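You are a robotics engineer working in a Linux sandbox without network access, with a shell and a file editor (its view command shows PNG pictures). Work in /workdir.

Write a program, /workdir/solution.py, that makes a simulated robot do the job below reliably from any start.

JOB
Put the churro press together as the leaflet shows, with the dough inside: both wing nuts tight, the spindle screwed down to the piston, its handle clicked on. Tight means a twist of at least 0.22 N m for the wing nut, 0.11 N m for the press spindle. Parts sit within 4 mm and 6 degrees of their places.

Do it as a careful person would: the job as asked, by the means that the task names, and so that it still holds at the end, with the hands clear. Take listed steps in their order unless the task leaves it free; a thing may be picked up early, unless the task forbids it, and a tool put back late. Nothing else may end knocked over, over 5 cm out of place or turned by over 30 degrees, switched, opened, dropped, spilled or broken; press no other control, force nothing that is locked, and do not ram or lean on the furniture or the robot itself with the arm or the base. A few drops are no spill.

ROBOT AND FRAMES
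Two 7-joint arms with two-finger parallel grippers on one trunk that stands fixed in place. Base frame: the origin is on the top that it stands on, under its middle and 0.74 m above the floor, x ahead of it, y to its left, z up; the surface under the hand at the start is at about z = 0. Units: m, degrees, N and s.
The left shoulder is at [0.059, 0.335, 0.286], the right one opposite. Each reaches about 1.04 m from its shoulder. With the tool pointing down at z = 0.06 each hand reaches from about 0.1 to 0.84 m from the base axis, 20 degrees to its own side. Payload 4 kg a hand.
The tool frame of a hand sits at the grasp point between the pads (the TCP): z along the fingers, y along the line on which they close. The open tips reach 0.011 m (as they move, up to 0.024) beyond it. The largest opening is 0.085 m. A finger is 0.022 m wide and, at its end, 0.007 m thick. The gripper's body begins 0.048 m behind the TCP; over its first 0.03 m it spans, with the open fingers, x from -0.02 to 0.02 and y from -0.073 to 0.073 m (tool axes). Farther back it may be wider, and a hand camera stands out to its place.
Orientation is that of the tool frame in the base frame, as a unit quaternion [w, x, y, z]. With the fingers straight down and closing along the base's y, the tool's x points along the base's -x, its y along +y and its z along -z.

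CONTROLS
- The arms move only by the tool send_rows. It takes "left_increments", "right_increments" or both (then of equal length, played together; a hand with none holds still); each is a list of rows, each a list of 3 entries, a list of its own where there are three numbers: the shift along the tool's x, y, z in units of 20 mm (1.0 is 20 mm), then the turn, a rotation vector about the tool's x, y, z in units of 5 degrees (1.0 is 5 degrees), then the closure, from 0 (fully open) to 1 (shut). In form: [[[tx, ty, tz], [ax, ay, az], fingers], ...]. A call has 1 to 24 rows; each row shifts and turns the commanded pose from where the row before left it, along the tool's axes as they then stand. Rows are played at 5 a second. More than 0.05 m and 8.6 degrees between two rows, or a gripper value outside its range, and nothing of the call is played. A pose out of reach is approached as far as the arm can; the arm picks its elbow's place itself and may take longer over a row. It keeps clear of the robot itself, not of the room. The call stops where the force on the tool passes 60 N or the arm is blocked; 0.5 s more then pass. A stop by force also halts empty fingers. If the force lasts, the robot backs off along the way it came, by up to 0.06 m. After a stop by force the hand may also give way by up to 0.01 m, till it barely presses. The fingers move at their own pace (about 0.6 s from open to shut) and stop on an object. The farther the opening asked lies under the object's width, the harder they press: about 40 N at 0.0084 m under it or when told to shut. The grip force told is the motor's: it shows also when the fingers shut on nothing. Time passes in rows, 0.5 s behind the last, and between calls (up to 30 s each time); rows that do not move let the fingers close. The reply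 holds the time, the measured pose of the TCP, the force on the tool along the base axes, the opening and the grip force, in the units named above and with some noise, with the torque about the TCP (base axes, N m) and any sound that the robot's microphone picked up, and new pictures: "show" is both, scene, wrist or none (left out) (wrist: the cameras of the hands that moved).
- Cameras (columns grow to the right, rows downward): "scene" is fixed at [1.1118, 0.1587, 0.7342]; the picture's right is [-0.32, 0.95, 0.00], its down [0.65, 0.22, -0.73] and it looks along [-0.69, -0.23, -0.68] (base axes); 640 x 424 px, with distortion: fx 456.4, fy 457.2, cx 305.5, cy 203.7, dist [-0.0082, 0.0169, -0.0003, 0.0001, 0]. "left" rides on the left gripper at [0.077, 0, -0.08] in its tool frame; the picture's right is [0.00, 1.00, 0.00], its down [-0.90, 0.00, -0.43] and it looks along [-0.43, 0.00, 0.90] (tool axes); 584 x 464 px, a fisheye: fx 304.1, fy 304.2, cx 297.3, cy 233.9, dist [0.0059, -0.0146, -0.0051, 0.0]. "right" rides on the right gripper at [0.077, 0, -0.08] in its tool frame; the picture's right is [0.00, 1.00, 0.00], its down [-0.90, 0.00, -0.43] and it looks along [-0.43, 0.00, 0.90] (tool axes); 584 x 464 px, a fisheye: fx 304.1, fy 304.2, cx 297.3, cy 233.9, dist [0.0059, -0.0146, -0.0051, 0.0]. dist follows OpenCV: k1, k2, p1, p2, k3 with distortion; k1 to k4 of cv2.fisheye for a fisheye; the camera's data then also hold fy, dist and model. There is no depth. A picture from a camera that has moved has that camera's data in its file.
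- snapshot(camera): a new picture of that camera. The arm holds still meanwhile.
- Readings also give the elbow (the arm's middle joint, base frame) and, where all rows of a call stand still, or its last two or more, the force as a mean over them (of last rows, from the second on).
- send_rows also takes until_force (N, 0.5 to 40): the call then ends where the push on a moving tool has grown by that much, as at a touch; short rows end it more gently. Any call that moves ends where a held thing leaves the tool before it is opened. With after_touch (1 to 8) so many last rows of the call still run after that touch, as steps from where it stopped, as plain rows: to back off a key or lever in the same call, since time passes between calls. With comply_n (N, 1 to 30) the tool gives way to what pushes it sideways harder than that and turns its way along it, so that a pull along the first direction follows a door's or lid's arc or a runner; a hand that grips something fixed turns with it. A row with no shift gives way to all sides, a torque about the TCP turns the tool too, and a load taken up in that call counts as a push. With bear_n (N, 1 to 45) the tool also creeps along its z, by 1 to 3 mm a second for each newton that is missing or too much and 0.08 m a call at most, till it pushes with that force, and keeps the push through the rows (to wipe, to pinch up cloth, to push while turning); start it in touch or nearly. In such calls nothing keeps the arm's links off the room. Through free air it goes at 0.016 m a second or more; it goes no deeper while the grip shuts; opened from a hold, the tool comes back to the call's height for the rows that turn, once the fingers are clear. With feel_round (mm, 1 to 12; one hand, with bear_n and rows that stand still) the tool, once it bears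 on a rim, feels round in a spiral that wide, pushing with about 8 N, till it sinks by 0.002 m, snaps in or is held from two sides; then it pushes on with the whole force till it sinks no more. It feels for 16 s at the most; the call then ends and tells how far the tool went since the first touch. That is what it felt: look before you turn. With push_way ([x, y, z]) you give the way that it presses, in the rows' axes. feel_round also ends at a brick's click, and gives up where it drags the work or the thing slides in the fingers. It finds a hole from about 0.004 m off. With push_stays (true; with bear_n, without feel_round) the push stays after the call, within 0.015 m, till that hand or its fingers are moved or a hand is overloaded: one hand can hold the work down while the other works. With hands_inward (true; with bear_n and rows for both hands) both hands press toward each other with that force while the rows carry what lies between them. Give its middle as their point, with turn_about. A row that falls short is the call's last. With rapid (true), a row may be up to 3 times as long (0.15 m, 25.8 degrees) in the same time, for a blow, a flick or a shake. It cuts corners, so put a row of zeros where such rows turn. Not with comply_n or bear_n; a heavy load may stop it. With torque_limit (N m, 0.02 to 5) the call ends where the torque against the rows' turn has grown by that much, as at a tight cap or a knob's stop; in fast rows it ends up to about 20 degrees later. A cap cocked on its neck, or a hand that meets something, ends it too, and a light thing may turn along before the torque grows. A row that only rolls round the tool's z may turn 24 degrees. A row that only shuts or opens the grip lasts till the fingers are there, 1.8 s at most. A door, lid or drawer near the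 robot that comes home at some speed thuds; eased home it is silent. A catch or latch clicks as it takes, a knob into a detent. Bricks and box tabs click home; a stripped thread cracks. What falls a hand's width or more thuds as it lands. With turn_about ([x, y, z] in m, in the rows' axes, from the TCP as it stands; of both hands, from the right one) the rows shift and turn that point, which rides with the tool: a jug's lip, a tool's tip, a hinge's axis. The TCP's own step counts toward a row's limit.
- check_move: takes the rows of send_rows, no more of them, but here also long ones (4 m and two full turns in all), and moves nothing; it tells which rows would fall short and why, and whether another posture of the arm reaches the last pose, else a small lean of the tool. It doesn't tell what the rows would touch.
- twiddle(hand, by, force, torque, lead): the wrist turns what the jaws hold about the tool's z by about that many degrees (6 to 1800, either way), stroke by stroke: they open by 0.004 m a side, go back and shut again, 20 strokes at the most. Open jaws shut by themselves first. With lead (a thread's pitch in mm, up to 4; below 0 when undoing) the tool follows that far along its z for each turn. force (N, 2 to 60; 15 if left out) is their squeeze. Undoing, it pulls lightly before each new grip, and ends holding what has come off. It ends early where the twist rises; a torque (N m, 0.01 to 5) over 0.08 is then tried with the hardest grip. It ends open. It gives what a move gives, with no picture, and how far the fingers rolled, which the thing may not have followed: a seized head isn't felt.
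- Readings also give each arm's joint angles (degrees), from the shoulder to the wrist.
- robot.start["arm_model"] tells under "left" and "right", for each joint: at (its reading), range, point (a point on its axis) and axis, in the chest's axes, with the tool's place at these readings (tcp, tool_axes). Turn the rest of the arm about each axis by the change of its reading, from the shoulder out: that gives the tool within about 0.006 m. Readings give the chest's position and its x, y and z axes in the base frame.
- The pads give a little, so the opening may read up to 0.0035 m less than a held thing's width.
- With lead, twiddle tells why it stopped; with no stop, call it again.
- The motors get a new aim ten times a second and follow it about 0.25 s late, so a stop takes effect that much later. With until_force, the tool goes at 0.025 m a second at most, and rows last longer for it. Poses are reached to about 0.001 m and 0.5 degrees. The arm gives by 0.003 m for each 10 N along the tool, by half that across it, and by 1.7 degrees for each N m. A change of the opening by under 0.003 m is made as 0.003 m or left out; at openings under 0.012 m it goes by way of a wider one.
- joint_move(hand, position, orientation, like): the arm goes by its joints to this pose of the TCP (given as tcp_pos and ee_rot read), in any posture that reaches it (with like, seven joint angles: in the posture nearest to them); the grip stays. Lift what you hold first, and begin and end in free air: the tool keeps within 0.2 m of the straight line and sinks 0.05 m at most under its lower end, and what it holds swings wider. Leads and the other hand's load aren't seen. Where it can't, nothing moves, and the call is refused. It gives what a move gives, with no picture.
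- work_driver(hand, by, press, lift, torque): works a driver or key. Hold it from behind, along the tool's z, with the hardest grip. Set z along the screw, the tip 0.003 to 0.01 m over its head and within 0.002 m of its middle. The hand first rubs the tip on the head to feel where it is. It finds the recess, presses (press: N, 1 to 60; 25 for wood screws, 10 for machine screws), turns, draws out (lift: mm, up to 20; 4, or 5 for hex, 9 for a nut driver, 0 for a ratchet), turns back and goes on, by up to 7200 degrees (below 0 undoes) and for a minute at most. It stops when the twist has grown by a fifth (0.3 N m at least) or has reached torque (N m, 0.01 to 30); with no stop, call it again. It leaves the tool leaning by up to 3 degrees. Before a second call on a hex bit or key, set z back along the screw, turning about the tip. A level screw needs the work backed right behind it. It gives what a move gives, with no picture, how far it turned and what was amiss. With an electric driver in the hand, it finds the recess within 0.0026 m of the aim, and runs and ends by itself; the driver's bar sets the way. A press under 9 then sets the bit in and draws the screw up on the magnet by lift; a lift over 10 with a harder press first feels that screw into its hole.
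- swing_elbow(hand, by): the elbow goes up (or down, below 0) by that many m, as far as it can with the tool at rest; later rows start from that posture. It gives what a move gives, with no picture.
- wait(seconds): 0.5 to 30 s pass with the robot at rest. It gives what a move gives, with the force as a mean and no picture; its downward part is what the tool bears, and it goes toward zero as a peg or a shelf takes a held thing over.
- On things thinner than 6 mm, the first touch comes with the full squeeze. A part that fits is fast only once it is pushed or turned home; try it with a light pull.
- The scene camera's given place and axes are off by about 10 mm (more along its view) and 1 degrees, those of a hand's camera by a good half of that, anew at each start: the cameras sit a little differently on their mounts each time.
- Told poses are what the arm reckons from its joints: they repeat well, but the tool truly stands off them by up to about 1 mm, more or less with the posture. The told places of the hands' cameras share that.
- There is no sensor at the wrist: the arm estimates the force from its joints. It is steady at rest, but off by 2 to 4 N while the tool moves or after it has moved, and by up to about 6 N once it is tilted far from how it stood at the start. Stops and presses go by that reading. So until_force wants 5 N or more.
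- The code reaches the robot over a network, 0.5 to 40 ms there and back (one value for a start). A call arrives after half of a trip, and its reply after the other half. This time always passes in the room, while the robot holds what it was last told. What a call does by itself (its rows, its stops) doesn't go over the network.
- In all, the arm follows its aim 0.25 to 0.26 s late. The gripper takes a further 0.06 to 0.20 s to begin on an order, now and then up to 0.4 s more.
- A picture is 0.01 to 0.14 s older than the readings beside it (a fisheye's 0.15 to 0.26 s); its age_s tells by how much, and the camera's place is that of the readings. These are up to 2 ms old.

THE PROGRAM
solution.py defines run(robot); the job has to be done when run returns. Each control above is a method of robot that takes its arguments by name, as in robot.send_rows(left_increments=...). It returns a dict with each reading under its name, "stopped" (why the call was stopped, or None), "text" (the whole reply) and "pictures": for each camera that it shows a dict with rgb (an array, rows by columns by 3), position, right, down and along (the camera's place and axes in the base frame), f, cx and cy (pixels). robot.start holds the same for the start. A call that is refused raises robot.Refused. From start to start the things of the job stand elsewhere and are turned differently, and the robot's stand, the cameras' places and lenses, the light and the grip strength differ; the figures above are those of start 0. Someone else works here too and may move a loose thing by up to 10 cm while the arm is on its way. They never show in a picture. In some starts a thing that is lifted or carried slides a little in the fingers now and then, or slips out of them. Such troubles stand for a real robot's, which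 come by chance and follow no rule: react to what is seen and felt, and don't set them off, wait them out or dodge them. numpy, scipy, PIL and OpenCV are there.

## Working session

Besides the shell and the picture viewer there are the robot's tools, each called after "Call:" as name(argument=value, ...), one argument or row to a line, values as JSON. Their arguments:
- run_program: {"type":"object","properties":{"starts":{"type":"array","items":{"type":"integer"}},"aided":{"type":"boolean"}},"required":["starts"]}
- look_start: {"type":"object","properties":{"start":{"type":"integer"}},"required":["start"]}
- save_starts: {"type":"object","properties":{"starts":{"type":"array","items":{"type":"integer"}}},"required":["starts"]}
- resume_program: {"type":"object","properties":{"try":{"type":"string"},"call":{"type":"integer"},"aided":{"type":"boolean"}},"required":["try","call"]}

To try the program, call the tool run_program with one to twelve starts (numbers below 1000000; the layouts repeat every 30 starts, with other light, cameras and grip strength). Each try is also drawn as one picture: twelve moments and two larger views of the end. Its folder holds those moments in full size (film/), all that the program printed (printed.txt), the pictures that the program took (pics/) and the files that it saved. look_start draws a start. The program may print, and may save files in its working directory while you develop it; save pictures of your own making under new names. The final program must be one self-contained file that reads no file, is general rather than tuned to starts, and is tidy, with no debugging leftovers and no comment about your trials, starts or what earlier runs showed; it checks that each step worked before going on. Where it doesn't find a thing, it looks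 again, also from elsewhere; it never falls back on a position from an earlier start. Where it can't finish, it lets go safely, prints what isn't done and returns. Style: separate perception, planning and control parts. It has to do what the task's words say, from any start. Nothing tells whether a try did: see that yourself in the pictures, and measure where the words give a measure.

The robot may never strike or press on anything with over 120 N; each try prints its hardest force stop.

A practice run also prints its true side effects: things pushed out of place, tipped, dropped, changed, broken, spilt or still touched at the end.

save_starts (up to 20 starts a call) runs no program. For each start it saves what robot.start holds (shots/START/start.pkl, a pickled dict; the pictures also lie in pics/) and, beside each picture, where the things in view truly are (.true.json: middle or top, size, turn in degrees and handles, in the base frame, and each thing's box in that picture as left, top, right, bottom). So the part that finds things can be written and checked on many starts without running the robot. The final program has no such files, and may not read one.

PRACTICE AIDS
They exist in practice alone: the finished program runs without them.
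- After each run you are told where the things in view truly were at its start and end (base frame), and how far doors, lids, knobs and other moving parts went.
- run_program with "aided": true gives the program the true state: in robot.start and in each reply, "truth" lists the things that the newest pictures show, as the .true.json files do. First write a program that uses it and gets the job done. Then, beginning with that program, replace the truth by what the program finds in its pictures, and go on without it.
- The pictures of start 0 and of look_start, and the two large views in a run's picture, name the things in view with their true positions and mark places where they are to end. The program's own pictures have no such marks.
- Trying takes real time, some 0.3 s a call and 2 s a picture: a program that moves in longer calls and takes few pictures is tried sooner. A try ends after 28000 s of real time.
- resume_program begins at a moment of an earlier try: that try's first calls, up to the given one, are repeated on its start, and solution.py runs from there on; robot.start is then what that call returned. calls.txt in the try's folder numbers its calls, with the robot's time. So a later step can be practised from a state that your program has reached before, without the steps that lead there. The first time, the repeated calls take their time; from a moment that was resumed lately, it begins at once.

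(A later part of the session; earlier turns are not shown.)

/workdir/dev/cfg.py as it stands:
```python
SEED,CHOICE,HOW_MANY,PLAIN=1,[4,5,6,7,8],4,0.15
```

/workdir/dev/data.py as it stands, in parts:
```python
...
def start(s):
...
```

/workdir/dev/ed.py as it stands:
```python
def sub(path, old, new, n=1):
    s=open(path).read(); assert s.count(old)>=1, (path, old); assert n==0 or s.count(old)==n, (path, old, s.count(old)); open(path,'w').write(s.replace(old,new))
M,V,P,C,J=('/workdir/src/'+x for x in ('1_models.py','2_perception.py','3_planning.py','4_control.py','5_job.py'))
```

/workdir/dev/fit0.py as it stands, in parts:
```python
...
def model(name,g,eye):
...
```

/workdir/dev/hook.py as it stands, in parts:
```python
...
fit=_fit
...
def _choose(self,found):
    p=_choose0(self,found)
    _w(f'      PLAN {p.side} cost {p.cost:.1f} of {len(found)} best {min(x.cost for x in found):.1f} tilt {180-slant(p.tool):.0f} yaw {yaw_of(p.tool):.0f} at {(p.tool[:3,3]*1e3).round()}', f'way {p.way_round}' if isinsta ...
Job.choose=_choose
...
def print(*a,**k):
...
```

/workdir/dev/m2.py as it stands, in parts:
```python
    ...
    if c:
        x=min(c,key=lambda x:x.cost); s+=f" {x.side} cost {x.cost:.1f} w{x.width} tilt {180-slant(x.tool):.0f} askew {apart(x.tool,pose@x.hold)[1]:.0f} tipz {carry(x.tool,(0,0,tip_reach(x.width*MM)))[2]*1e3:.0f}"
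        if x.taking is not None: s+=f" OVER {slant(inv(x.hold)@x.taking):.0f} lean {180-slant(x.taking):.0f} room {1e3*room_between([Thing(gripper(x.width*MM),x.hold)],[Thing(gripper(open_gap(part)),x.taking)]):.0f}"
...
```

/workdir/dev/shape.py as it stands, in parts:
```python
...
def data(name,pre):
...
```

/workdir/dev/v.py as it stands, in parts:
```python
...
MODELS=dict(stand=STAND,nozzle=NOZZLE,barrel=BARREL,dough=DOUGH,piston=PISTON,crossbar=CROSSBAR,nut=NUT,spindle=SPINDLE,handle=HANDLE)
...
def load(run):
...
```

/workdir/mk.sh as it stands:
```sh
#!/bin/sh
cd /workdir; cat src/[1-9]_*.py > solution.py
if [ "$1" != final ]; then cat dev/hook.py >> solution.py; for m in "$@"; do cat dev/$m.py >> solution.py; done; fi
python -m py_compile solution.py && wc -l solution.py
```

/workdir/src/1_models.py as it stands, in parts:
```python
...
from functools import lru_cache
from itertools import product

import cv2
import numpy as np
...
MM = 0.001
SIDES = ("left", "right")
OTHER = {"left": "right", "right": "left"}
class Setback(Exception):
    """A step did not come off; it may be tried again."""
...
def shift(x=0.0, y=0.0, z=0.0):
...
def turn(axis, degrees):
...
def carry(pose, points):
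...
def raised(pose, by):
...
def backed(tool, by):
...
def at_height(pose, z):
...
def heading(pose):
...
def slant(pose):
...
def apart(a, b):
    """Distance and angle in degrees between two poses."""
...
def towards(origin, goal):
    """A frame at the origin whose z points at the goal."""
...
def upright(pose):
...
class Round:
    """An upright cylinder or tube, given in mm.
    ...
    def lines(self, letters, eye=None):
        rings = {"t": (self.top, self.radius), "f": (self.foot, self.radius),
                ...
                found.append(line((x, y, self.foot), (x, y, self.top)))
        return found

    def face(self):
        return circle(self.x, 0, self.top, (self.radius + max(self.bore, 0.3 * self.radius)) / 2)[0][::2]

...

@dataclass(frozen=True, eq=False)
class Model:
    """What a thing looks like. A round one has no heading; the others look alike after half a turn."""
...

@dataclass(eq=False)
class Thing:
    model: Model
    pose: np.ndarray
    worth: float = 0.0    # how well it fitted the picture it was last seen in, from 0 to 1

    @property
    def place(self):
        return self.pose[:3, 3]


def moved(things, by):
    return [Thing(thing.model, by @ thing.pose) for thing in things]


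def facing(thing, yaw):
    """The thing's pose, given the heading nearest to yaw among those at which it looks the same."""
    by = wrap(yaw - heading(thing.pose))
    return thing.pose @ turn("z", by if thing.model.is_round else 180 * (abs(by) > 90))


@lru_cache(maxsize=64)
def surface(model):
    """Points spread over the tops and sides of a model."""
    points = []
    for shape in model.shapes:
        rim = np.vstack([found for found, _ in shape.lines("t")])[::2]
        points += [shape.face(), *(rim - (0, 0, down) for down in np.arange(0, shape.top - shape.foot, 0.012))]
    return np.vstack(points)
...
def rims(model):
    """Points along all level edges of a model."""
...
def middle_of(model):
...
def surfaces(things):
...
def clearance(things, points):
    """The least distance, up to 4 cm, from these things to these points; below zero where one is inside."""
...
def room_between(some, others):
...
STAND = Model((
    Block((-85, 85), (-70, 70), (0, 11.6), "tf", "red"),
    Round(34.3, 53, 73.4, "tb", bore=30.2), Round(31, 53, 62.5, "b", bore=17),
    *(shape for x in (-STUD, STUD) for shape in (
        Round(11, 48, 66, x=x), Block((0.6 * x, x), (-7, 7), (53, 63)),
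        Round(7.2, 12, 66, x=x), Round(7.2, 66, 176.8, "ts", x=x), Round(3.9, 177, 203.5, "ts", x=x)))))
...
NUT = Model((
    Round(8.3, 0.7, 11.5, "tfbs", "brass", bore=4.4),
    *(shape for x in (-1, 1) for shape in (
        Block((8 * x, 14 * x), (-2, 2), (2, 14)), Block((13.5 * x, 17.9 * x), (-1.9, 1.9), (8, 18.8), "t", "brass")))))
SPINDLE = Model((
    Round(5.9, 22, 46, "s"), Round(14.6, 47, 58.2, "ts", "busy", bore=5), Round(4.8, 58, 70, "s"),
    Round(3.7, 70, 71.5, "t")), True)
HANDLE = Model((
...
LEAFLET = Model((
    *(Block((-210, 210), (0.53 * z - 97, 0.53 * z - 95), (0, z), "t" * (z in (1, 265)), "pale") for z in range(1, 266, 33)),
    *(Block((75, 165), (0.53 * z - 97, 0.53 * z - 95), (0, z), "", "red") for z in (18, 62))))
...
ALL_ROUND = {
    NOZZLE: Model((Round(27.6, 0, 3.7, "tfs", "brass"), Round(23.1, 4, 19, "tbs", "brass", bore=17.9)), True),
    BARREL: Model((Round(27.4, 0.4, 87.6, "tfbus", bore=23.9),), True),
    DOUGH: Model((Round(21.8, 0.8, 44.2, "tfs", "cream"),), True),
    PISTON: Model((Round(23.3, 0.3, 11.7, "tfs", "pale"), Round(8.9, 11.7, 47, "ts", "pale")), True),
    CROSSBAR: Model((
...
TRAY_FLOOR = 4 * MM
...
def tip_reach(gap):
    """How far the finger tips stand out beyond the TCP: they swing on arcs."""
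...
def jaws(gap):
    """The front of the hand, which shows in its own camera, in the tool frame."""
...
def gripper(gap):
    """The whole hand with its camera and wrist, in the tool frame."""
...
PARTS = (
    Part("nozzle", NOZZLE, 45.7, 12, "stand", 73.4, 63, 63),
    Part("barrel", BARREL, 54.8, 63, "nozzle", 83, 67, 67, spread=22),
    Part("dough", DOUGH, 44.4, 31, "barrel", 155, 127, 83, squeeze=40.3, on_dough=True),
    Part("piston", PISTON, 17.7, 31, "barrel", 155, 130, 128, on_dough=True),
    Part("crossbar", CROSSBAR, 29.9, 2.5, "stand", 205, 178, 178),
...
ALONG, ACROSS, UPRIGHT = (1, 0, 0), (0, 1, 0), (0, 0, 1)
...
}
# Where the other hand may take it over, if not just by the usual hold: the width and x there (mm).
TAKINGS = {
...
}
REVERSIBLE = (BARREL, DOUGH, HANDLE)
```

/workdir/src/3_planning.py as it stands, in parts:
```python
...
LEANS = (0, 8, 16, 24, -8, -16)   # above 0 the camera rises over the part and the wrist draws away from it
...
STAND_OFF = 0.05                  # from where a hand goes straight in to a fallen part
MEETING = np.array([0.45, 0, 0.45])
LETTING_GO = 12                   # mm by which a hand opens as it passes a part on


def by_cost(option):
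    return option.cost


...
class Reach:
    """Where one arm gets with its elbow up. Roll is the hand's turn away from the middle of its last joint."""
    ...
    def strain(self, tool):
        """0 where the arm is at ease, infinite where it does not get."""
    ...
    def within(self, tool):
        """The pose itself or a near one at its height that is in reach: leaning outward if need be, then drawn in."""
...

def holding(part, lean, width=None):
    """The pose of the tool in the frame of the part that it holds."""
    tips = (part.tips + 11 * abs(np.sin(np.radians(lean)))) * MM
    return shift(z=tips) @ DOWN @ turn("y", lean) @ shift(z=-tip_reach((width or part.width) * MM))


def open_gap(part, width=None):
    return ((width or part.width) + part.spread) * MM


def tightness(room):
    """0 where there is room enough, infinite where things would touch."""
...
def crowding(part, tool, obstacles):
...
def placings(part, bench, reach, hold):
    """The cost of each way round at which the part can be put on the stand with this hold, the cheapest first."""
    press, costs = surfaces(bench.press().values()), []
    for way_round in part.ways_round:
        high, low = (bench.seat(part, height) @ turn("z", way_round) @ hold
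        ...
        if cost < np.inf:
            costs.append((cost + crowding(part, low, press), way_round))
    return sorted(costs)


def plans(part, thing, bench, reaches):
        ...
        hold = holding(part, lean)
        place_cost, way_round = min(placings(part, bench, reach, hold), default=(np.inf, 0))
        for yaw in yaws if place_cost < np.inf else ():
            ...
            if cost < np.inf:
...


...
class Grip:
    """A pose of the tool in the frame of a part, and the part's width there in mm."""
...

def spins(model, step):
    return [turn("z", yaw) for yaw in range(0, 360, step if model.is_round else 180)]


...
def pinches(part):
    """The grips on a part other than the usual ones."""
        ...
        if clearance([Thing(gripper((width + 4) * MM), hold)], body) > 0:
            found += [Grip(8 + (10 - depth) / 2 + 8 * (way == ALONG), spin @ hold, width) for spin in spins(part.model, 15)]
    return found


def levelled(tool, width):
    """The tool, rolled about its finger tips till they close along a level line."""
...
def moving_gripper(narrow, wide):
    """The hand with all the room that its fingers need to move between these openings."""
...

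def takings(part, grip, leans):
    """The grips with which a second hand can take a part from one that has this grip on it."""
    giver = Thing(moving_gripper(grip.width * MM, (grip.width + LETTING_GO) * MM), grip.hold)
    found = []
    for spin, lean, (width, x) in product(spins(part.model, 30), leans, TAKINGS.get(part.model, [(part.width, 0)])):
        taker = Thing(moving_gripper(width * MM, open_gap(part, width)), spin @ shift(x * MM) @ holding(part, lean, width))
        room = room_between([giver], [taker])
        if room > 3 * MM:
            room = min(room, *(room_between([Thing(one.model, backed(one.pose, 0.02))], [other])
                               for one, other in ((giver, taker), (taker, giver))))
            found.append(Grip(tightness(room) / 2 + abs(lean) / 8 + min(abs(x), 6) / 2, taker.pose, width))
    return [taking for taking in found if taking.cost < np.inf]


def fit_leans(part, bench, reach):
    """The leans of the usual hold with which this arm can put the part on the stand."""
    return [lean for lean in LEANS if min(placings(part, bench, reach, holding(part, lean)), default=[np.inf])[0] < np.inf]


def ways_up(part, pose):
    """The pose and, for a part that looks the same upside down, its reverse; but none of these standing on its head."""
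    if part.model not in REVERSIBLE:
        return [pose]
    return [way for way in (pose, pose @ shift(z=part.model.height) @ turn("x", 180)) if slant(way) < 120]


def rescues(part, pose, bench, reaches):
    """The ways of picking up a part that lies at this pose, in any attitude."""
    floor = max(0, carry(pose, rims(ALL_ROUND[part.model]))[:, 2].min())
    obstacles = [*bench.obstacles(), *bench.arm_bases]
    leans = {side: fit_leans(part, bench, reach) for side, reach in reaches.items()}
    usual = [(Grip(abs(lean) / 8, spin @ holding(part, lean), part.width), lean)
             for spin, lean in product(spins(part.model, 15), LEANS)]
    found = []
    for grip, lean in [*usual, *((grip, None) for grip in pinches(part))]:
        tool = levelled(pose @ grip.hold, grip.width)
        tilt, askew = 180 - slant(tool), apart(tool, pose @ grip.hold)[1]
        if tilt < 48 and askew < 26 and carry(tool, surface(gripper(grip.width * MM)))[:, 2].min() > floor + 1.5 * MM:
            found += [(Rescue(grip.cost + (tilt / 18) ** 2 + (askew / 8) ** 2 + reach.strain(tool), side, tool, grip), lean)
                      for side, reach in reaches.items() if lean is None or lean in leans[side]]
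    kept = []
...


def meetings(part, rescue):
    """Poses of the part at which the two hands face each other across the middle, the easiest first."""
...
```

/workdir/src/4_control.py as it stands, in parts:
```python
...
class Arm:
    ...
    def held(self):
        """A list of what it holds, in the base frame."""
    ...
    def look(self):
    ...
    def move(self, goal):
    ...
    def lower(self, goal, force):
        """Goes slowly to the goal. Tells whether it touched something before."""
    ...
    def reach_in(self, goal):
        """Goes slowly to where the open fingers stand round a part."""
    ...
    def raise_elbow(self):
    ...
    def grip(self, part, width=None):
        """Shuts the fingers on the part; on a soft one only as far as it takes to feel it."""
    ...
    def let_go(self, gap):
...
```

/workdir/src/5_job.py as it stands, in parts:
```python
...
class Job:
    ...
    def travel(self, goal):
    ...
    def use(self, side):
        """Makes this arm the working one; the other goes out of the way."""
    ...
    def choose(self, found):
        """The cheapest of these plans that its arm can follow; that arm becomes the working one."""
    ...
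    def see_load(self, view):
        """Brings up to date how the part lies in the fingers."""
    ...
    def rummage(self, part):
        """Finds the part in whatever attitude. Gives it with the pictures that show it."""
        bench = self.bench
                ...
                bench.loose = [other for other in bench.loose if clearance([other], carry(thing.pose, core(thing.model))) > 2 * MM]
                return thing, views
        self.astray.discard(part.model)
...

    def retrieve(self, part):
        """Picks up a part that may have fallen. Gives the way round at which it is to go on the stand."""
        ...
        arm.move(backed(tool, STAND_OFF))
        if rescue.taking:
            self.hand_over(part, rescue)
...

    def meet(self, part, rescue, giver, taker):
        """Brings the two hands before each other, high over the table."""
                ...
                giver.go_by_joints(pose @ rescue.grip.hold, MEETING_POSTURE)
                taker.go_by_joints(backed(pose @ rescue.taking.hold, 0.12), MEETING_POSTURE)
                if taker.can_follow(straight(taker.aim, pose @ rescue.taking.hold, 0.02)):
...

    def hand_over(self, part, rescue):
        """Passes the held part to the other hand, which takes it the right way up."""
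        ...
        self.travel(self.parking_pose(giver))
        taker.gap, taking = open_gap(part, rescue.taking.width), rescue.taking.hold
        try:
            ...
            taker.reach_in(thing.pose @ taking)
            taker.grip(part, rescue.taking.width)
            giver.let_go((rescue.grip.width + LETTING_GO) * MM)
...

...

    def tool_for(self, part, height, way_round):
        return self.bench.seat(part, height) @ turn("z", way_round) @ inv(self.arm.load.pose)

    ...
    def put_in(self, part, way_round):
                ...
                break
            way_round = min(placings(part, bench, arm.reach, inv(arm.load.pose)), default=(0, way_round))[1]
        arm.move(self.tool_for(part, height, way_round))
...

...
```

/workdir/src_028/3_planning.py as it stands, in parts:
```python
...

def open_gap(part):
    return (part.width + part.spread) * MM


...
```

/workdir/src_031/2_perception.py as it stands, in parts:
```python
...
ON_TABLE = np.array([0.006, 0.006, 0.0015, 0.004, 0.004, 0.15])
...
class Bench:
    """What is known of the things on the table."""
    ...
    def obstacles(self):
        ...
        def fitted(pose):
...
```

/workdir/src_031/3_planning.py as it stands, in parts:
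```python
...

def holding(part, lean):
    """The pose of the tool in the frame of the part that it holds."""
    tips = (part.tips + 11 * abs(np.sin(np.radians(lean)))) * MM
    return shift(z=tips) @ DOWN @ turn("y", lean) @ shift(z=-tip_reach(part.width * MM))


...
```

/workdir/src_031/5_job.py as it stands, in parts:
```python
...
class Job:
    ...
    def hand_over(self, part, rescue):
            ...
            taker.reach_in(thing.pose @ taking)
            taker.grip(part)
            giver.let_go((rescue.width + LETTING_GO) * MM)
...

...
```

```bash
cd /workdir/dev; cat > m3.py <<'EOF'
"""rescue plans for the search results kept in runs"""
from dd import *; import data
NAMES={'star nozzle':'nozzle','press barrel':'barrel','churro dough plug':'dough','press piston':'piston','press crossbar':'crossbar','wing nut':'nut','press spindle':'spindle','press handle':'handle'}
def cases(runs,only=None):
    for run in runs:
        d,T=data.start(int(run.split('start')[1])%30)
        for r in pickle.load(open(f'/workdir/runs/{run}/kept.pkl','rb')):
            if r['kind']!='search' or r['pose'] is None or (only and r['model'] not in only): continue
            R={h:Reach(np.array(d['arm_model'][h]['point'][1])+d['chest position']) for h in SIDES}
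            b=Bench([x.shoulder for x in R.values()]); b.stand=Thing(STAND,r['others'][0][1])
            for p,(n,pose) in zip(PARTS,r['others'][1:]): b.fitted[p]=inv(b.stand.pose)@pose
            part=PARTS[len(b.fitted)]; c=carry(r['pose'],middle_of(ALL_ROUND[part.model]))
            b.loose=[Thing(MODELS[NAMES[t['name']]],shift(*t['centre'][:2],0.004)@turn('z',t['yaw'])) for t in r['truth'] if t['name'] in NAMES and t['centre'][2]<0.06 and norm(t['centre']-c)>0.012]
            lf=[t for t in T if t['name']=='leaflet'][0]; b.leaflet=[Thing(LEAFLET,shift(*lf['centre'][:2])@turn('z',lf['yaw']))]
            yield run,r,part,b,R
if __name__=='__main__':
  for run,r,part,b,R in cases(['031_start20','031_start26','031_start28'],sys.argv[1:]):
    t0=time.time(); c=[x for pose in ways_up(part,r['pose']) for x in rescues(part,pose,b,R)]; s=f"{run} {r['n']} {r['model']:8s} tilt {slant(r['pose']):3.0f} droop {np.degrees(np.arcsin(r['pose'][2,0])):.0f} n{len(c)}"
    if c:
        x=min(c,key=by_cost); s+=f" {x.side} cost {x.cost:.1f} w{x.grip.width} tilt {180-slant(x.tool):.0f} askew {apart(x.tool,r['pose']@x.grip.hold)[1]:.0f} tipz {carry(x.tool,(0,0,tip_reach(x.grip.width*MM)))[2]*1e3:.0f}"
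        if x.taking: s+=f" OVER {slant(inv(x.grip.hold)@x.taking.hold):.0f} w{x.taking.width} c{x.taking.cost:.1f} lean {180-slant(x.taking.hold):.0f}"
    print(s,f"{time.time()-t0:.0f}s",flush=True)
EOF
export OMP_NUM_THREADS=1 OPENBLAS_NUM_THREADS=1; python m3.py
```

```text
031_start20 157 crossbar tilt   2 droop 0 n12 left cost 1.3 w29.9 tilt 8 askew 2 tipz 8 3s
031_start20 221 nut      tilt   2 droop 2 n9 left cost 3.0 w16.7 tilt 14 askew 1 tipz 9 4s
031_start20 279 nut      tilt   1 droop 1 n0 8s
031_start20 368 spindle  tilt  79 droop 14 n40 left cost 11.9 w11.7 tilt 11 askew 0 tipz 10 OVER 90 w29.6 c0.0 lean 0 9s
031_start20 395 spindle  tilt  80 droop -9 n40 left cost 10.9 w11.7 tilt 10 askew 5 tipz 7 OVER 90 w29.6 c0.2 lean 0 9s
031_start20 422 spindle  tilt  79 droop 14 n40 left cost 11.9 w11.7 tilt 11 askew 1 tipz 10 OVER 90 w29.6 c0.0 lean 0 9s
031_start20 439 spindle  tilt  81 droop 21 n40 left cost 11.1 w11.7 tilt 9 askew 6 tipz 7 OVER 90 w29.6 c0.2 lean 0 10s
031_start26 161 crossbar tilt   6 droop 6 n9 right cost 9.0 w29.9 tilt 14 askew 2 tipz 15 5s
031_start26 219 nut      tilt  90 droop 23 n16 right cost 28.8 w38 tilt 0 askew 23 tipz 6 OVER 90 w16.7 c2.5 lean 0 5s
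031_start26 246 nut      tilt  94 droop -21 n18 left cost 27.5 w38 tilt 4 askew 21 tipz 7 OVER 90 w16.7 c2.5 lean 0 6s
031_start26 272 nut      tilt  90 droop 23 n28 left cost 28.6 w38 tilt 0 askew 23 tipz 8 OVER 90 w16.7 c2.5 lean 0 6s
031_start26 306 nut      tilt  90 droop -22 n18 right cost 27.9 w38 tilt 0 askew 22 tipz 6 OVER 90 w16.7 c2.5 lean 0 4s
031_start28 164 crossbar tilt 179 droop 0 n3 left cost 23.6 w29.9 tilt 15 askew 1 tipz 7 OVER 165 w29.9 c1.5 lean 0 0s
031_start28 181 crossbar tilt 180 droop -0 n1 left cost 24.6 w29.9 tilt 15 askew 0 tipz 8 OVER 165 w29.9 c1.5 lean 0 0s
031_start28 198 crossbar tilt 179 droop -0 n3 left cost 24.3 w29.9 tilt 15 askew 1 tipz 8 OVER 165 w29.9 c1.5 lean 0 0s
031_start28 276 nut      tilt 131 droop -0 n6 right cost 25.9 w38 tilt 4 askew 0 tipz 5 OVER 135 w16.7 c2.5 lean 0 1s
031_start28 302 nut      tilt  89 droop 22 n18 left cost 29.3 w38 tilt 1 askew 22 tipz 7 OVER 90 w16.7 c2.5 lean 0 3s
031_start28 328 nut      tilt  90 droop 23 n12 left cost 30.2 w38 tilt 0 askew 23 tipz 6 OVER 90 w16.7 c2.5 lean 0 2s
031_start28 354 nut      tilt  91 droop 23 n12 right cost 30.0 w38 tilt 13 askew 24 tipz 7 OVER 105 w16.7 c2.5 lean 0 2s
031_start28 383 nut      tilt  91 droop 21 n12 left cost 29.8 w38 tilt 1 askew 21 tipz 5 OVER 90 w16.7 c2.5 lean 0 4s
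031_start28 409 nut      tilt  91 droop -20 n10 left cost 28.0 w38 tilt 1 askew 20 tipz 6 OVER 90 w16.7 c2.5 lean 0 3s
031_start28 497 nut      tilt  91 droop 23 n10 left cost 31.1 w38 tilt 13 askew 23 tipz 9 OVER 105 w16.7 c2.5 lean 0 1s
031_start28 524 nut      tilt  90 droop 22 n6 left cost 30.4 w38 tilt 14 askew 22 tipz 10 OVER 105 w16.7 c2.5 lean 0 2s
031_start28 550 nut      tilt  89 droop 22 n12 left cost 30.9 w38 tilt 15 askew 23 tipz 10 OVER 105 w16.7 c2.5 lean 0 4s
031_start28 576 nut      tilt  88 droop 22 n8 left cost 31.6 w38 tilt 2 askew 22 tipz 7 OVER 90 w16.7 c2.5 lean 0 4s
031_start28 602 nut      tilt  91 droop 23 n4 left cost 30.4 w38 tilt 1 askew 23 tipz 6 OVER 90 w16.7 c2.5 lean 0 2s
031_start28 629 nut      tilt  94 droop 22 n4 left cost 28.5 w38 tilt 4 askew 22 tipz 7 OVER 90 w16.7 c2.5 lean 0 2s
031_start28 656 nut      tilt  90 droop -23 n8 left cost 29.8 w38 tilt 0 askew 23 tipz 7 OVER 90 w16.7 c2.5 lean 0 2s
```

```bash
cd /workdir/dev; python - <<'EOF'
from ed import *
sub(M,'''    Round(5.9, 22, 46, "s"), Round(14.6, 47, 58.2, "ts", "busy", bore=5), Round(4.8, 58, 70, "s"),
    Round(3.7, 70, 71.5, "t")), True)''','''    Round(5.9, 0, 22), Round(5.9, 22, 46, "s"), Round(14.6, 47, 58.2, "ts", "busy", bore=5), Round(4.8, 58, 70, "s"),
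    Round(3.7, 70, 71.5, "t")), True)''')
EOF
export OMP_NUM_THREADS=1 OPENBLAS_NUM_THREADS=1; cat > /tmp/a.py <<'EOF'
import sys; sys.path.insert(0,'/workdir/dev')
from m3 import *
part=PARTS[5]; body=np.vstack([surface(NUT),rims(ALL_ROUND[NUT])])
for x,z in((17,18),(18,19.5),(19,21)):
  for angle in range(0,360,45):
    tips=shift(x*MM,0,z*MM)@towards((0,0,0),(0.83,0,-0.56))@turn('x',90)@turn('y',angle); hold=backed(tips,tip_reach(12.5*MM)-3*MM)
    t=takings(part,Grip(0,hold,12.5),LEANS)
    print(x,angle,hold[:3,2].round(2),round(1e3*clearance([Thing(gripper(16.5*MM),hold)],body),1),[(round(g.cost,1),g.width) for g in sorted(t,key=by_cost)[:2]])
for run,r,part,b,R in cases(['031_start20'],['nut']):
    print(r['n'],r['pose'][:3,3].round(3),[(t.place*1e3).round() for t in b.loose],b.stand.place,{h:fit_leans(part,b,R[h]) for h in R})
    if r['n']==279:
        for lean in LEANS:
            for sp in spins(NUT,15):
                tool=r['pose']@sp@holding(part,lean); print(lean,[round(1e3*room_between([Thing(gripper(open_gap(part)),tool)],[o])) for o in b.obstacles()],[round(R[h].strain(tool),1) for h in R])
EOF
python /tmp/a.py
```

```text
17 0 [ 0. -1. -0.] 1.5 []
17 45 [-0.4  -0.71 -0.59] 2.3 []
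17 90 [-0.56 -0.   -0.83] 3.3 []
17 135 [-0.4   0.71 -0.59] 2.3 []
17 180 [-0.  1.  0.] 1.5 []
17 225 [0.4  0.71 0.59] -4.7 []
17 270 [0.56 0.   0.83] -9.3 []
17 315 [ 0.4  -0.71  0.59] -4.7 []
18 0 [ 0. -1. -0.] 2.3 []
18 45 [-0.4  -0.71 -0.59] 2.7 []
18 90 [-0.56 -0.   -0.83] 3.7 []
18 135 [-0.4   0.71 -0.59] 2.7 []
18 180 [-0.  1.  0.] 2.3 []
18 225 [0.4  0.71 0.59] -4.7 []
18 270 [0.56 0.   0.83] -9.8 []
18 315 [ 0.4  -0.71  0.59] -4.7 []
19 0 [ 0. -1. -0.] 3.0 []
19 45 [-0.4  -0.71 -0.59] 3.3 []
19 90 [-0.56 -0.   -0.83] 4.1 []
19 135 [-0.4   0.71 -0.59] 3.3 []
19 180 [-0.  1.  0.] 3.0 []
19 225 [0.4  0.71 0.59] -3.5 []
19 270 [0.56 0.   0.83] -9.8 []
19 315 [ 0.4  -0.71  0.59] -3.5 []
221 [0.647 0.116 0.003] [array([527., 101.,   4.]), array([476., 251.,   4.]), array([477., 140.,   4.])] [ 6.01156397e-01 -7.91874415e-02  5.64231274e-05] {'left': [16, 24, -16], 'right': [0, 8, 16, 24, -8, -16]}
279 [0.526 0.102 0.004] [array([476., 251.,   4.]), array([477., 140.,   4.])] [ 6.01493488e-01 -8.08433864e-02 -4.76643900e-04] {'left': [0, 8, 16, 24, -8, -16], 'right': [0, 8, 16, 24, -8, -16]}
0 [40, 40, 40, 40, 40, 40, 40, 40, 2, 40] [np.float64(0.4), np.float64(0.0)]
0 [40, 40, 40, 40, 40, 36, 40, 40, 2, 40] [np.float64(0.0), np.float64(0.9)]
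8 [40, 40, 40, 40, 40, 40, 40, 40, 2, 40] [np.float64(0.5), np.float64(0.0)]
8 [40, 40, 40, 40, 40, 40, 40, 40, 2, 40] [np.float64(0.1), np.float64(1.2)]
16 [40, 40, 40, 40, 40, 26, 40, 40, 3, 40] [np.float64(0.6), np.float64(0.0)]
16 [40, 40, 40, 40, 40, 40, 40, 40, 2, 40] [np.float64(0.1), inf]
24 [29, 40, 40, 40, 40, 15, 40, 40, 3, 40] [np.float64(0.7), np.float64(0.0)]
24 [40, 40, 40, 40, 40, 40, 40, 40, 2, 40] [np.float64(0.1), inf]
-8 [40, 40, 40, 40, 40, 40, 40, 34, 2, 40] [np.float64(0.4), np.float64(0.2)]
-8 [28, 40, 40, 40, 40, 20, 40, 40, 2, 40] [np.float64(0.0), np.float64(0.8)]
-16 [40, 40, 40, 40, 40, 40, 40, 25, 2, 40] [np.float64(0.3), np.float64(3.3)]
-16 [20, 40, 38, 40, 40, 14, 40, 40, 2, 40] [np.float64(0.0), np.float64(0.7)]
```

```bash
cd /workdir/dev; export OMP_NUM_THREADS=1 OPENBLAS_NUM_THREADS=1; cat > /tmp/a.py <<'EOF'
import sys; sys.path.insert(0,'/workdir/dev')
from m3 import *
part=PARTS[5]
def room(hold,w,th,tw,sp):
    giver=Thing(moving_gripper(w*MM,(w+LETTING_GO)*MM),hold); taker=Thing(moving_gripper(tw*MM,(tw+sp)*MM),th)
    return 1e3*min(room_between([giver],[taker]),*(room_between([Thing(one.model,backed(one.pose,0.02))],[other]) for one,other in((giver,taker),(taker,giver))))
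for name,(w,x,z,way) in dict(edge=(12.5,17,18,(0.83,0,-0.56)),centre=(16,0,8,(0,0,1))).items():
 for angle in (0,15,30,45):
  for side in (0,180):
    tips=shift(x*MM,0,z*MM)@towards((0,0,0),way)@turn('x',90)@turn('y',angle)@turn('z',side); hold=backed(tips,tip_reach(w*MM)-5*MM); s=f'{name} {angle} {side} {hold[:3,2].round(1)}'
    for lean,tx in((24,-19),(40,-15),(56,-12),(75,-11)):
        r=[room(hold,w,(shift(tx*MM)@holding(part,lean,4.5)) if k==0 else turn('z',180)@shift(-tx*MM)@holding(part,-lean,4.5),4.5,16) for k in(0,1)]
        r+=[room(hold,w,(shift(tx*MM)@holding(part,-lean,4.5)) if k==0 else turn('z',180)@shift(-tx*MM)@holding(part,lean,4.5),4.5,16) for k in(0,1)]
        s+=f' | {lean}:'+','.join(f'{v:.0f}' for v in r)
    print(s)
print(holding(part,40,4.5).round(3))
EOF
python /tmp/a.py
```

```text
edge 0 0 [ 0. -1. -0.] | 24:-11,-11,-19,-20 | 40:-9,-9,-17,-17 | 56:-9,-9,-13,-13 | 75:-15,-15,-6,-6
edge 0 180 [ 0. -1. -0.] | 24:-11,-11,-19,-20 | 40:-9,-9,-17,-17 | 56:-9,-9,-13,-13 | 75:-15,-15,-6,-6
edge 15 0 [-0.1 -1.  -0.2] | 24:-20,-20,-18,-18 | 40:-19,-19,-15,-15 | 56:-15,-15,-7,-6 | 75:-20,-20,-0,-0
edge 15 180 [-0.1 -1.  -0.2] | 24:-19,-19,-18,-18 | 40:-19,-19,-13,-13 | 56:-15,-15,-7,-6 | 75:-20,-20,-0,-0
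edge 30 0 [-0.3 -0.9 -0.4] | 24:-20,-20,-18,-18 | 40:-20,-20,-7,-7 | 56:-20,-20,0,0 | 75:-20,-20,2,2
edge 30 180 [-0.3 -0.9 -0.4] | 24:-20,-20,-15,-15 | 40:-20,-20,-7,-7 | 56:-20,-20,0,0 | 75:-20,-20,2,2
edge 45 0 [-0.4 -0.7 -0.6] | 24:-20,-20,-9,-9 | 40:-24,-24,1,2 | 56:-24,-23,1,1 | 75:-20,-20,3,3
edge 45 180 [-0.4 -0.7 -0.6] | 24:-20,-20,-8,-8 | 40:-24,-24,1,2 | 56:-24,-23,1,1 | 75:-20,-20,3,3
centre 0 0 [ 0. -1.  0.] | 24:-20,-20,-2,-2 | 40:-20,-20,-3,-3 | 56:-10,-10,-5,-5 | 75:-9,-9,-4,-4
centre 0 180 [ 0. -1.  0.] | 24:-20,-20,-2,-2 | 40:-20,-20,-3,-3 | 56:-10,-10,-5,-5 | 75:-9,-9,-4,-4
centre 15 0 [ 0.3 -1.   0. ] | 24:-20,-20,-20,-19 | 40:-10,-10,-12,-11 | 56:-10,-10,-5,-5 | 75:-8,-8,-8,-8
centre 15 180 [ 0.3 -1.   0. ] | 24:-20,-20,-20,-19 | 40:-10,-10,-12,-11 | 56:-10,-10,-5,-5 | 75:-8,-8,-8,-8
centre 30 0 [ 0.5 -0.9  0. ] | 24:-13,-13,-20,-20 | 40:-10,-10,-20,-20 | 56:-10,-10,-20,-20 | 75:-8,-8,-15,-16
centre 30 180 [ 0.5 -0.9  0. ] | 24:-13,-13,-20,-20 | 40:-10,-10,-20,-20 | 56:-10,-10,-20,-20 | 75:-8,-8,-15,-16
centre 45 0 [ 0.7 -0.7  0. ] | 24:-10,-10,-20,-20 | 40:-10,-10,-20,-20 | 56:-8,-8,-20,-20 | 75:-8,-8,-23,-22
centre 45 180 [ 0.7 -0.7  0. ] | 24:-10,-10,-20,-20 | 40:-10,-10,-20,-20 | 56:-9,-9,-20,-20 | 75:-8,-8,-23,-22
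[[-0.766  0.    -0.643  0.016]
 [ 0.     1.     0.     0.   ]
 [ 0.643  0.    -0.766  0.028]
 [ 0.     0.     0.     1.   ]]
```

```bash
cd /workdir/dev; python - <<'EOF'
from ed import *
s=open(M).read(); i=s.index('# Where the other hand may take it over'); j=s.index('REVERSIBLE ='); open(M,'w').write(s[:i]+s[j:])
sub(P,'def holding(part, lean, width=None):','def holding(part, lean):')
sub(P,'tip_reach((width or part.width) * MM))','tip_reach(part.width * MM))')
sub(P,'''def open_gap(part, width=None):
    return ((width or part.width) + part.spread) * MM
''','''def open_gap(part):
    return (part.width + part.spread) * MM
''')
sub(P,'''LETTING_GO = 12                   # mm by which a hand opens as it passes a part on
''','''LETTING_GO = 12                   # mm by which a hand opens as it passes a part on or stands it up
''')
s=open(P).read(); i=s.index('@dataclass\nclass Grip'); j=s.index('def spins')
s=s[:i]+'''@dataclass(eq=False)
class Grip:
    """A pose of the tool in the frame of a part, and the part's width there in mm."""
    cost: float
    hold: np.ndarray
    width: float

    @property
    def gap(self):
        return (self.width + 18) * MM


@dataclass
class Rescue:
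    """One way of picking up a fallen part.

    If the grip does not do to fit it, the other hand takes it over by the hold called taking,
    or it is stood up on the table with the tool at the pose called setting.
    """
    cost: float
    side: str
    tool: np.ndarray
    grip: Grip
    taking: np.ndarray = None
    setting: np.ndarray = None


'''+s[j:]
i=s.index('def takings'); j=s.index('def fit_leans')
s=s[:i]+'''def takings(part, grip, leans):
    """The cost and hold of each way in which a second hand can take a part from one that has this grip on it."""
    giver = Thing(moving_gripper(grip.width * MM, (grip.width + LETTING_GO) * MM), grip.hold)
    for spin, lean, aside in product(spins(part.model, 30), leans, (0,) if part.model.is_round else (0, -6, 6)):
        taker = Thing(moving_gripper(part.width * MM, open_gap(part)), spin @ shift(aside * MM) @ holding(part, lean))
        room = room_between([giver], [taker])
        if room > 3 * MM:
            room = min(room, *(room_between([Thing(one.model, backed(one.pose, 0.02))], [other])
                               for one, other in ((giver, taker), (taker, giver))))
            yield tightness(room) / 2 + abs(lean) / 8 + abs(aside) / 2, taker.pose


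def lowest(model, pose):
    return carry(pose, rims(model))[:, 2].min()


@lru_cache(maxsize=256)
def tippings(part, grip):
    """The cost and tool pose of each way to hold a part on the table, so little tipped that it falls upright."""
    found = []
    for way, tip in product(range(0, 360, 20), range(10, 41, 5)):
        pose = turn("y", tip) @ turn("z", way)
        tool = at_height(pose, -lowest(ALL_ROUND[part.model], pose)) @ grip.hold
        if slant(tool) > 125 and lowest(gripper((grip.width + LETTING_GO) * MM), tool) > 4 * MM:
            found.append(((tip / 12) ** 2 + ((180 - slant(tool)) / 25) ** 2, tool))
    return found


def settings(part, grip, place, reach, obstacles):
    """The cost and tool pose of each way to stand a part up at this place."""
    for (cost, tool), yaw in product(sorted(tippings(part, grip), key=first)[:1], range(0, 360, 20)):
        tool = shift(*place) @ turn("z", yaw) @ tool
        if reach.strain(tool) < np.inf:
            yield cost + reach.strain(tool) + tightness(room_on_way(grip, tool, obstacles)), tool


def room_on_way(grip, tool, obstacles):
    """The room that the open hand has as it comes straight in to this pose and shuts."""
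    opened = [Thing(gripper(grip.gap), backed(tool, by)) for by in (0, STAND_OFF / 2, STAND_OFF)]
    return min(room_between(opened, obstacles), room_between([Thing(jaws(grip.width * MM), tool)], obstacles) + 6 * MM)


'''+s[j:]
i=s.index('def rescues'); j=s.index('def meetings')
s=s[:i]+'''def pickings(grip, pose, floor):
    """The cost and tool pose of each way to get this grip on a part that lies at this pose on a floor."""
    for tool in (pose @ grip.hold, levelled(pose @ grip.hold, grip.width)):
        tilt, roll, askew = 180 - slant(tool), np.degrees(np.arcsin(abs(tool[2, 1]))), apart(tool, pose @ grip.hold)[1]
        if tilt < 48 and askew < 26 and lowest(gripper(grip.width * MM), tool) > floor + 1.5 * MM:
            yield grip.cost + (tilt / 18) ** 2 + roll / 5 + (askew / 8) ** 2, tool


def rescues(part, pose, bench, reaches):
    """The ways of picking up a part that lies at this pose, in any attitude."""
    foot = (*carry(pose, middle_of(part.model))[:2], max(0, lowest(ALL_ROUND[part.model], pose)))
    obstacles = [*bench.obstacles(), *bench.arm_bases]
    leans = {side: fit_leans(part, bench, reach) for side, reach in reaches.items()}
    usual = [(Grip(abs(lean) / 8, spin @ holding(part, lean), part.width), lean)
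             for spin, lean in product(spins(part.model, 15), LEANS)]
    found = [(Rescue(cost + reach.strain(tool), side, tool, grip), lean)
             for grip, lean in [*usual, *((grip, None) for grip in pinches(part))]
             for cost, tool in pickings(grip, pose, foot[2])
             for side, reach in reaches.items() if lean is None or lean in leans[side]]
    kept = []
    for rescue, lean in sorted(found, key=lambda entry: entry[0].cost):
        if len(kept) == 40 or rescue.cost == np.inf:
            break
        rescue.cost += tightness(room_on_way(rescue.grip, rescue.tool, obstacles))
        if lean is None and rescue.cost < np.inf:
            cost, rescue.taking = cheapest(takings(part, rescue.grip, leans[OTHER[rescue.side]]))
            if cost == np.inf and part.model is NUT:
                cost, rescue.setting = cheapest(settings(part, rescue.grip, foot, reaches[rescue.side], obstacles))
            rescue.cost += cost
        kept += [rescue] * bool(rescue.cost < np.inf)
    return kept


'''+s[j:]
open(P,'w').write(s)
sub(P,'sorted(tippings(part, grip), key=first)[:1]','tippings(part, grip)')
sub(P,'''    return found


def settings''','''    return sorted(found, key=itemgetter(0))[:1]


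def settings''')
sub(P,'''    """The cost and tool pose of each way to hold a part on the table, so little tipped that it falls upright."""''','''    """The cost and tool pose of the best way, if any, to hold a part on the table so that it falls upright."""''')
sub(P,'''def by_cost(option):
    return option.cost
''','''def cheapest(options):
    """The best of these pairs of a cost and a way; no way if there is none at a finite cost."""
    return min([(np.inf, None), *options], key=itemgetter(0))
''')
sub(P,'rescue.taking.hold','rescue.taking',0)
sub(P,'8 * (way == ALONG)','20 * (way == ALONG)')
sub(P,'''    """The cost of each way round at which the part can be put on the stand with this hold, the cheapest first."""
    press, costs = surfaces(bench.press().values()), []
''','''    """The cost of each way round at which the part can be put on the stand with this hold."""
    press = surfaces(bench.press().values())
''')
sub(P,'''            costs.append((cost + crowding(part, low, press), way_round))
    return sorted(costs)
''','''            yield cost + crowding(part, low, press), way_round
''')
sub(P,'min(placings(part, bench, reach, hold), default=(np.inf, 0))','cheapest(placings(part, bench, reach, hold))')
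sub(P,'min(placings(part, bench, reach, holding(part, lean)), default=[np.inf])[0]','cheapest(placings(part, bench, reach, holding(part, lean)))[0]')
sub(M,'from itertools import product\n','from itertools import product\nfrom operator import itemgetter\n')
sub(J,'rescue.taking.hold','rescue.taking',0)
sub(J,'open_gap(part, rescue.taking.width)','open_gap(part)')
sub(J,'taker.grip(part, rescue.taking.width)','taker.grip(part)')
s=open(J).read(); i=s.index('    def retrieve('); j=s.index('    def meet(')
s=s[:i]+'''    def pick_up(self, part):
        """Finds a part that may have fallen and lifts it, as best it can be gripped. Gives the plan it followed."""
        bench, thing = self.bench, self.rummage(part)
        self.trail.append(thing.place)
        rescue = self.choose([way for pose in ways_up(part, thing.pose) for way in rescues(part, pose, bench, self.reaches)])
        arm = self.arm
        arm.gap = rescue.grip.gap
        self.travel(arm.reach.within(raised(backed(rescue.tool, STAND_OFF), 0.07)))
        arm.raise_elbow()
        self.travel(backed(rescue.tool, STAND_OFF))
        seen = fit(thing, arm.look(), bench.press().values(), ON_TABLE[[0, 0, 0, 3, 3, 3]] / 2)
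        if seen.worth < 0.45:
            raise Setback("it is not where it was")
        tool = shift(*(seen.pose - thing.pose)[:2, 3]) @ rescue.tool
        arm.move(backed(tool, 0.03))
        arm.reach_in(tool)
        arm.grip(part, rescue.grip.width)
        arm.load = Thing(part.model, inv(rescue.grip.hold))
        self.taken_from = arm.held[0].pose
        arm.move(backed(tool, STAND_OFF))
        return rescue

    def stand_up(self, rescue):
        """Sets the held part down again, this time on its foot."""
        arm = self.arm
        self.travel(raised(rescue.setting, 0.012))
        arm.lower(rescue.setting, 6)
        arm.let_go((rescue.grip.width + LETTING_GO) * MM)
        arm.move(backed(arm.aim, STAND_OFF))

    def retrieve(self, part):
        """Gets a part that may have fallen into a hand, the right way up. Gives the way round for the stand."""
        for side in set(SIDES) - self.calibrated:
            self.use(side)
        rescue = self.pick_up(part)
        if rescue.setting is not None:
            self.stand_up(rescue)
            rescue = self.pick_up(part)
        if rescue.setting is not None:
            self.stand_up(rescue)
            raise Setback("it did not stay upright")
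        if rescue.taking is not None:
            self.hand_over(part, rescue)
            self.taken_from = shift(*self.trail[0][:2], TRAY_FLOOR) @ turn("z", heading(self.arm.held[0].pose))
        self.see_load(self.arm.look())
        return self.best_way_round(part)

'''+s[j:]
open(J,'w').write(s)
sub(J,'''Gives it with the pictures that show it."""''','''"""''')
sub(J,'''in whatever attitude. """''','''in whatever attitude."""''')
sub(J,'return thing, views','return thing')
sub(J,'way_round = min(placings(part, bench, arm.reach, inv(arm.load.pose)), default=(0, way_round))[1]','way_round = self.best_way_round(part)')
sub(J,'''    def tool_for(self''','''    def best_way_round(self, part):
        return cheapest(placings(part, self.bench, self.arm.reach, inv(self.arm.load.pose)))[1] or 0

    def tool_for(self''')
sub('/workdir/dev/hook.py',"(round(slant(inv(p.grip.hold)@p.taking.hold)),p.taking.width)}'","round(slant(inv(p.grip.hold)@p.taking))} set {p.setting is not None and (round(180-slant(p.setting)),round(slant(p.setting@inv(p.grip.hold))))}'")
sub('m3.py','min(c,key=by_cost)','min(c,key=lambda x:x.cost)')
sub('m3.py','''        if x.taking: s+=f" OVER {slant(inv(x.grip.hold)@x.taking.hold):.0f} w{x.taking.width} c{x.taking.cost:.1f} lean {180-slant(x.taking.hold):.0f}"''','''        if x.taking is not None: s+=f" OVER {slant(inv(x.grip.hold)@x.taking):.0f} lean {180-slant(x.taking):.0f}"
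        if x.setting is not None: s+=f" SET tool {180-slant(x.setting):.0f} part {slant(x.setting@inv(x.grip.hold)):.0f} a{x.grip.hold[:3,2].round(1)}"''')
EOF
cd ..; ./mk.sh; cd dev; export OMP_NUM_THREADS=1 OPENBLAS_NUM_THREADS=1; python m3.py | cut -c5-
```

```text
2189 solution.py
start20 157 crossbar tilt   2 droop 0 n24 left cost 1.3 w29.9 tilt 8 askew 2 tipz 8 4s
start20 221 nut      tilt   2 droop 2 n40 left cost 3.0 w16.7 tilt 14 askew 1 tipz 9 4s
start20 279 nut      tilt   1 droop 1 n40 right cost 7.7 w16.7 tilt 1 askew 0 tipz 7 0s
start20 368 spindle  tilt  79 droop 14 n40 left cost 11.9 w11.7 tilt 11 askew 0 tipz 10 OVER 90 lean 0 10s
start20 395 spindle  tilt  80 droop -9 n40 left cost 10.9 w11.7 tilt 10 askew 5 tipz 7 OVER 90 lean 0 10s
start20 422 spindle  tilt  79 droop 14 n40 left cost 11.9 w11.7 tilt 11 askew 1 tipz 10 OVER 90 lean 0 10s
start20 439 spindle  tilt  81 droop 21 n40 left cost 11.1 w11.7 tilt 9 askew 6 tipz 7 OVER 90 lean 0 11s
start26 161 crossbar tilt   6 droop 6 n17 right cost 9.0 w29.9 tilt 14 askew 2 tipz 15 9s
start26 219 nut      tilt  90 droop 23 n40 left cost 21.7 w12.5 tilt 16 askew 20 tipz 10 SET tool 49 part 20 a[-0.3  0.9 -0.4] 6s
start26 246 nut      tilt  94 droop -21 n40 left cost 22.9 w12.5 tilt 20 askew 21 tipz 9 SET tool 49 part 20 a[ 0.3 -0.9 -0.4] 6s
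start26 272 nut      tilt  90 droop 23 n40 left cost 21.5 w12.5 tilt 16 askew 19 tipz 11 SET tool 49 part 20 a[-0.3  0.9 -0.4] 7s
start26 306 nut      tilt  90 droop -22 n37 left cost 23.0 w12.5 tilt 24 askew 0 tipz 13 SET tool 53 part 15 a[ 0.3 -0.9 -0.4] 6s
start28 164 crossbar tilt 179 droop 0 n17 left cost 20.3 w29.9 tilt 0 askew 1 tipz 4 OVER 180 lean 0 2s
start28 181 crossbar tilt 180 droop -0 n20 left cost 20.3 w29.9 tilt 0 askew 0 tipz 5 OVER 180 lean 0 2s
start28 198 crossbar tilt 179 droop -0 n24 left cost 20.5 w29.9 tilt 1 askew 0 tipz 5 OVER 180 lean 0 3s
start28 276 nut      tilt 131 droop -0 n12 right cost 36.7 w38 tilt 4 askew 0 tipz 5 OVER 135 lean 0 1s
start28 302 nut      tilt  89 droop 22 n39 left cost 23.7 w12.5 tilt 18 askew 0 tipz 14 SET tool 55 part 25 a[-0.1  1.  -0.2] 6s
start28 328 nut      tilt  90 droop 23 n18 left cost 24.9 w12.5 tilt 19 askew 0 tipz 9 SET tool 50 part 30 a[-0.1  1.  -0.2] 3s
start28 354 nut      tilt  91 droop 23 n19 left cost 27.9 w12.5 tilt 2 askew 19 tipz 9 SET tool 50 part 30 a[-0.1  1.  -0.2] 3s
start28 383 nut      tilt  91 droop 21 n36 right cost 22.1 w12.5 tilt 18 askew 19 tipz 8 SET tool 49 part 20 a[-0.3  0.9 -0.4] 5s
start28 409 nut      tilt  91 droop -20 n30 right cost 23.8 w12.5 tilt 33 askew 20 tipz 13 SET tool 40 part 15 a[ 0.4 -0.7 -0.6] 4s
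start28 497 nut      tilt  91 droop 23 n12 left cost 33.1 w12.5 tilt 12 askew 19 tipz 15 SET tool 51 part 40 a[-0.  1.  0.] 2s
start28 524 nut      tilt  90 droop 22 n18 left cost 26.8 w12.5 tilt 3 askew 18 tipz 9 SET tool 50 part 30 a[-0.1  1.  -0.2] 3s
start28 550 nut      tilt  89 droop 22 n39 left cost 22.0 w12.5 tilt 16 askew 18 tipz 10 SET tool 49 part 20 a[-0.3  0.9 -0.4] 5s
start28 576 nut      tilt  88 droop 22 n40 left cost 21.2 w12.5 tilt 15 askew 18 tipz 10 SET tool 49 part 20 a[-0.3  0.9 -0.4] 5s
start28 602 nut      tilt  91 droop 23 n30 right cost 22.2 w12.5 tilt 26 askew 0 tipz 13 SET tool 53 part 15 a[-0.3  0.9 -0.4] 4s
start28 629 nut      tilt  94 droop 22 n36 left cost 23.8 w12.5 tilt 29 askew 0 tipz 13 SET tool 53 part 15 a[-0.3  0.9 -0.4] 5s
start28 656 nut      tilt  90 droop -23 n31 left cost 22.0 w12.5 tilt 25 askew 0 tipz 14 SET tool 53 part 15 a[ 0.3 -0.9 -0.4] 5s
```

```bash
cd /workdir; echo "SEED,CHOICE,HOW_MANY,PLAIN=2,[5,7,8],3,0.1" > dev/cfg.py; cat dev/fast.py; ./mk.sh fast inject tumble cfg
```

```text
# ---- fast mode: no screwing, no click ----
for _p in PARTS:
    if _p.pitch: object.__setattr__(_p,'seat',_p.release)
    if _p.model is HANDLE:
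        for _k in ('entry','release','seat'): object.__setattr__(_p,_k,getattr(_p,_k)+10.3)
def _screw(self,part): self.arm.let_go(open_gap(part))
Job.screw=_screw
Job.click=lambda self,part:None
2236 solution.py
```

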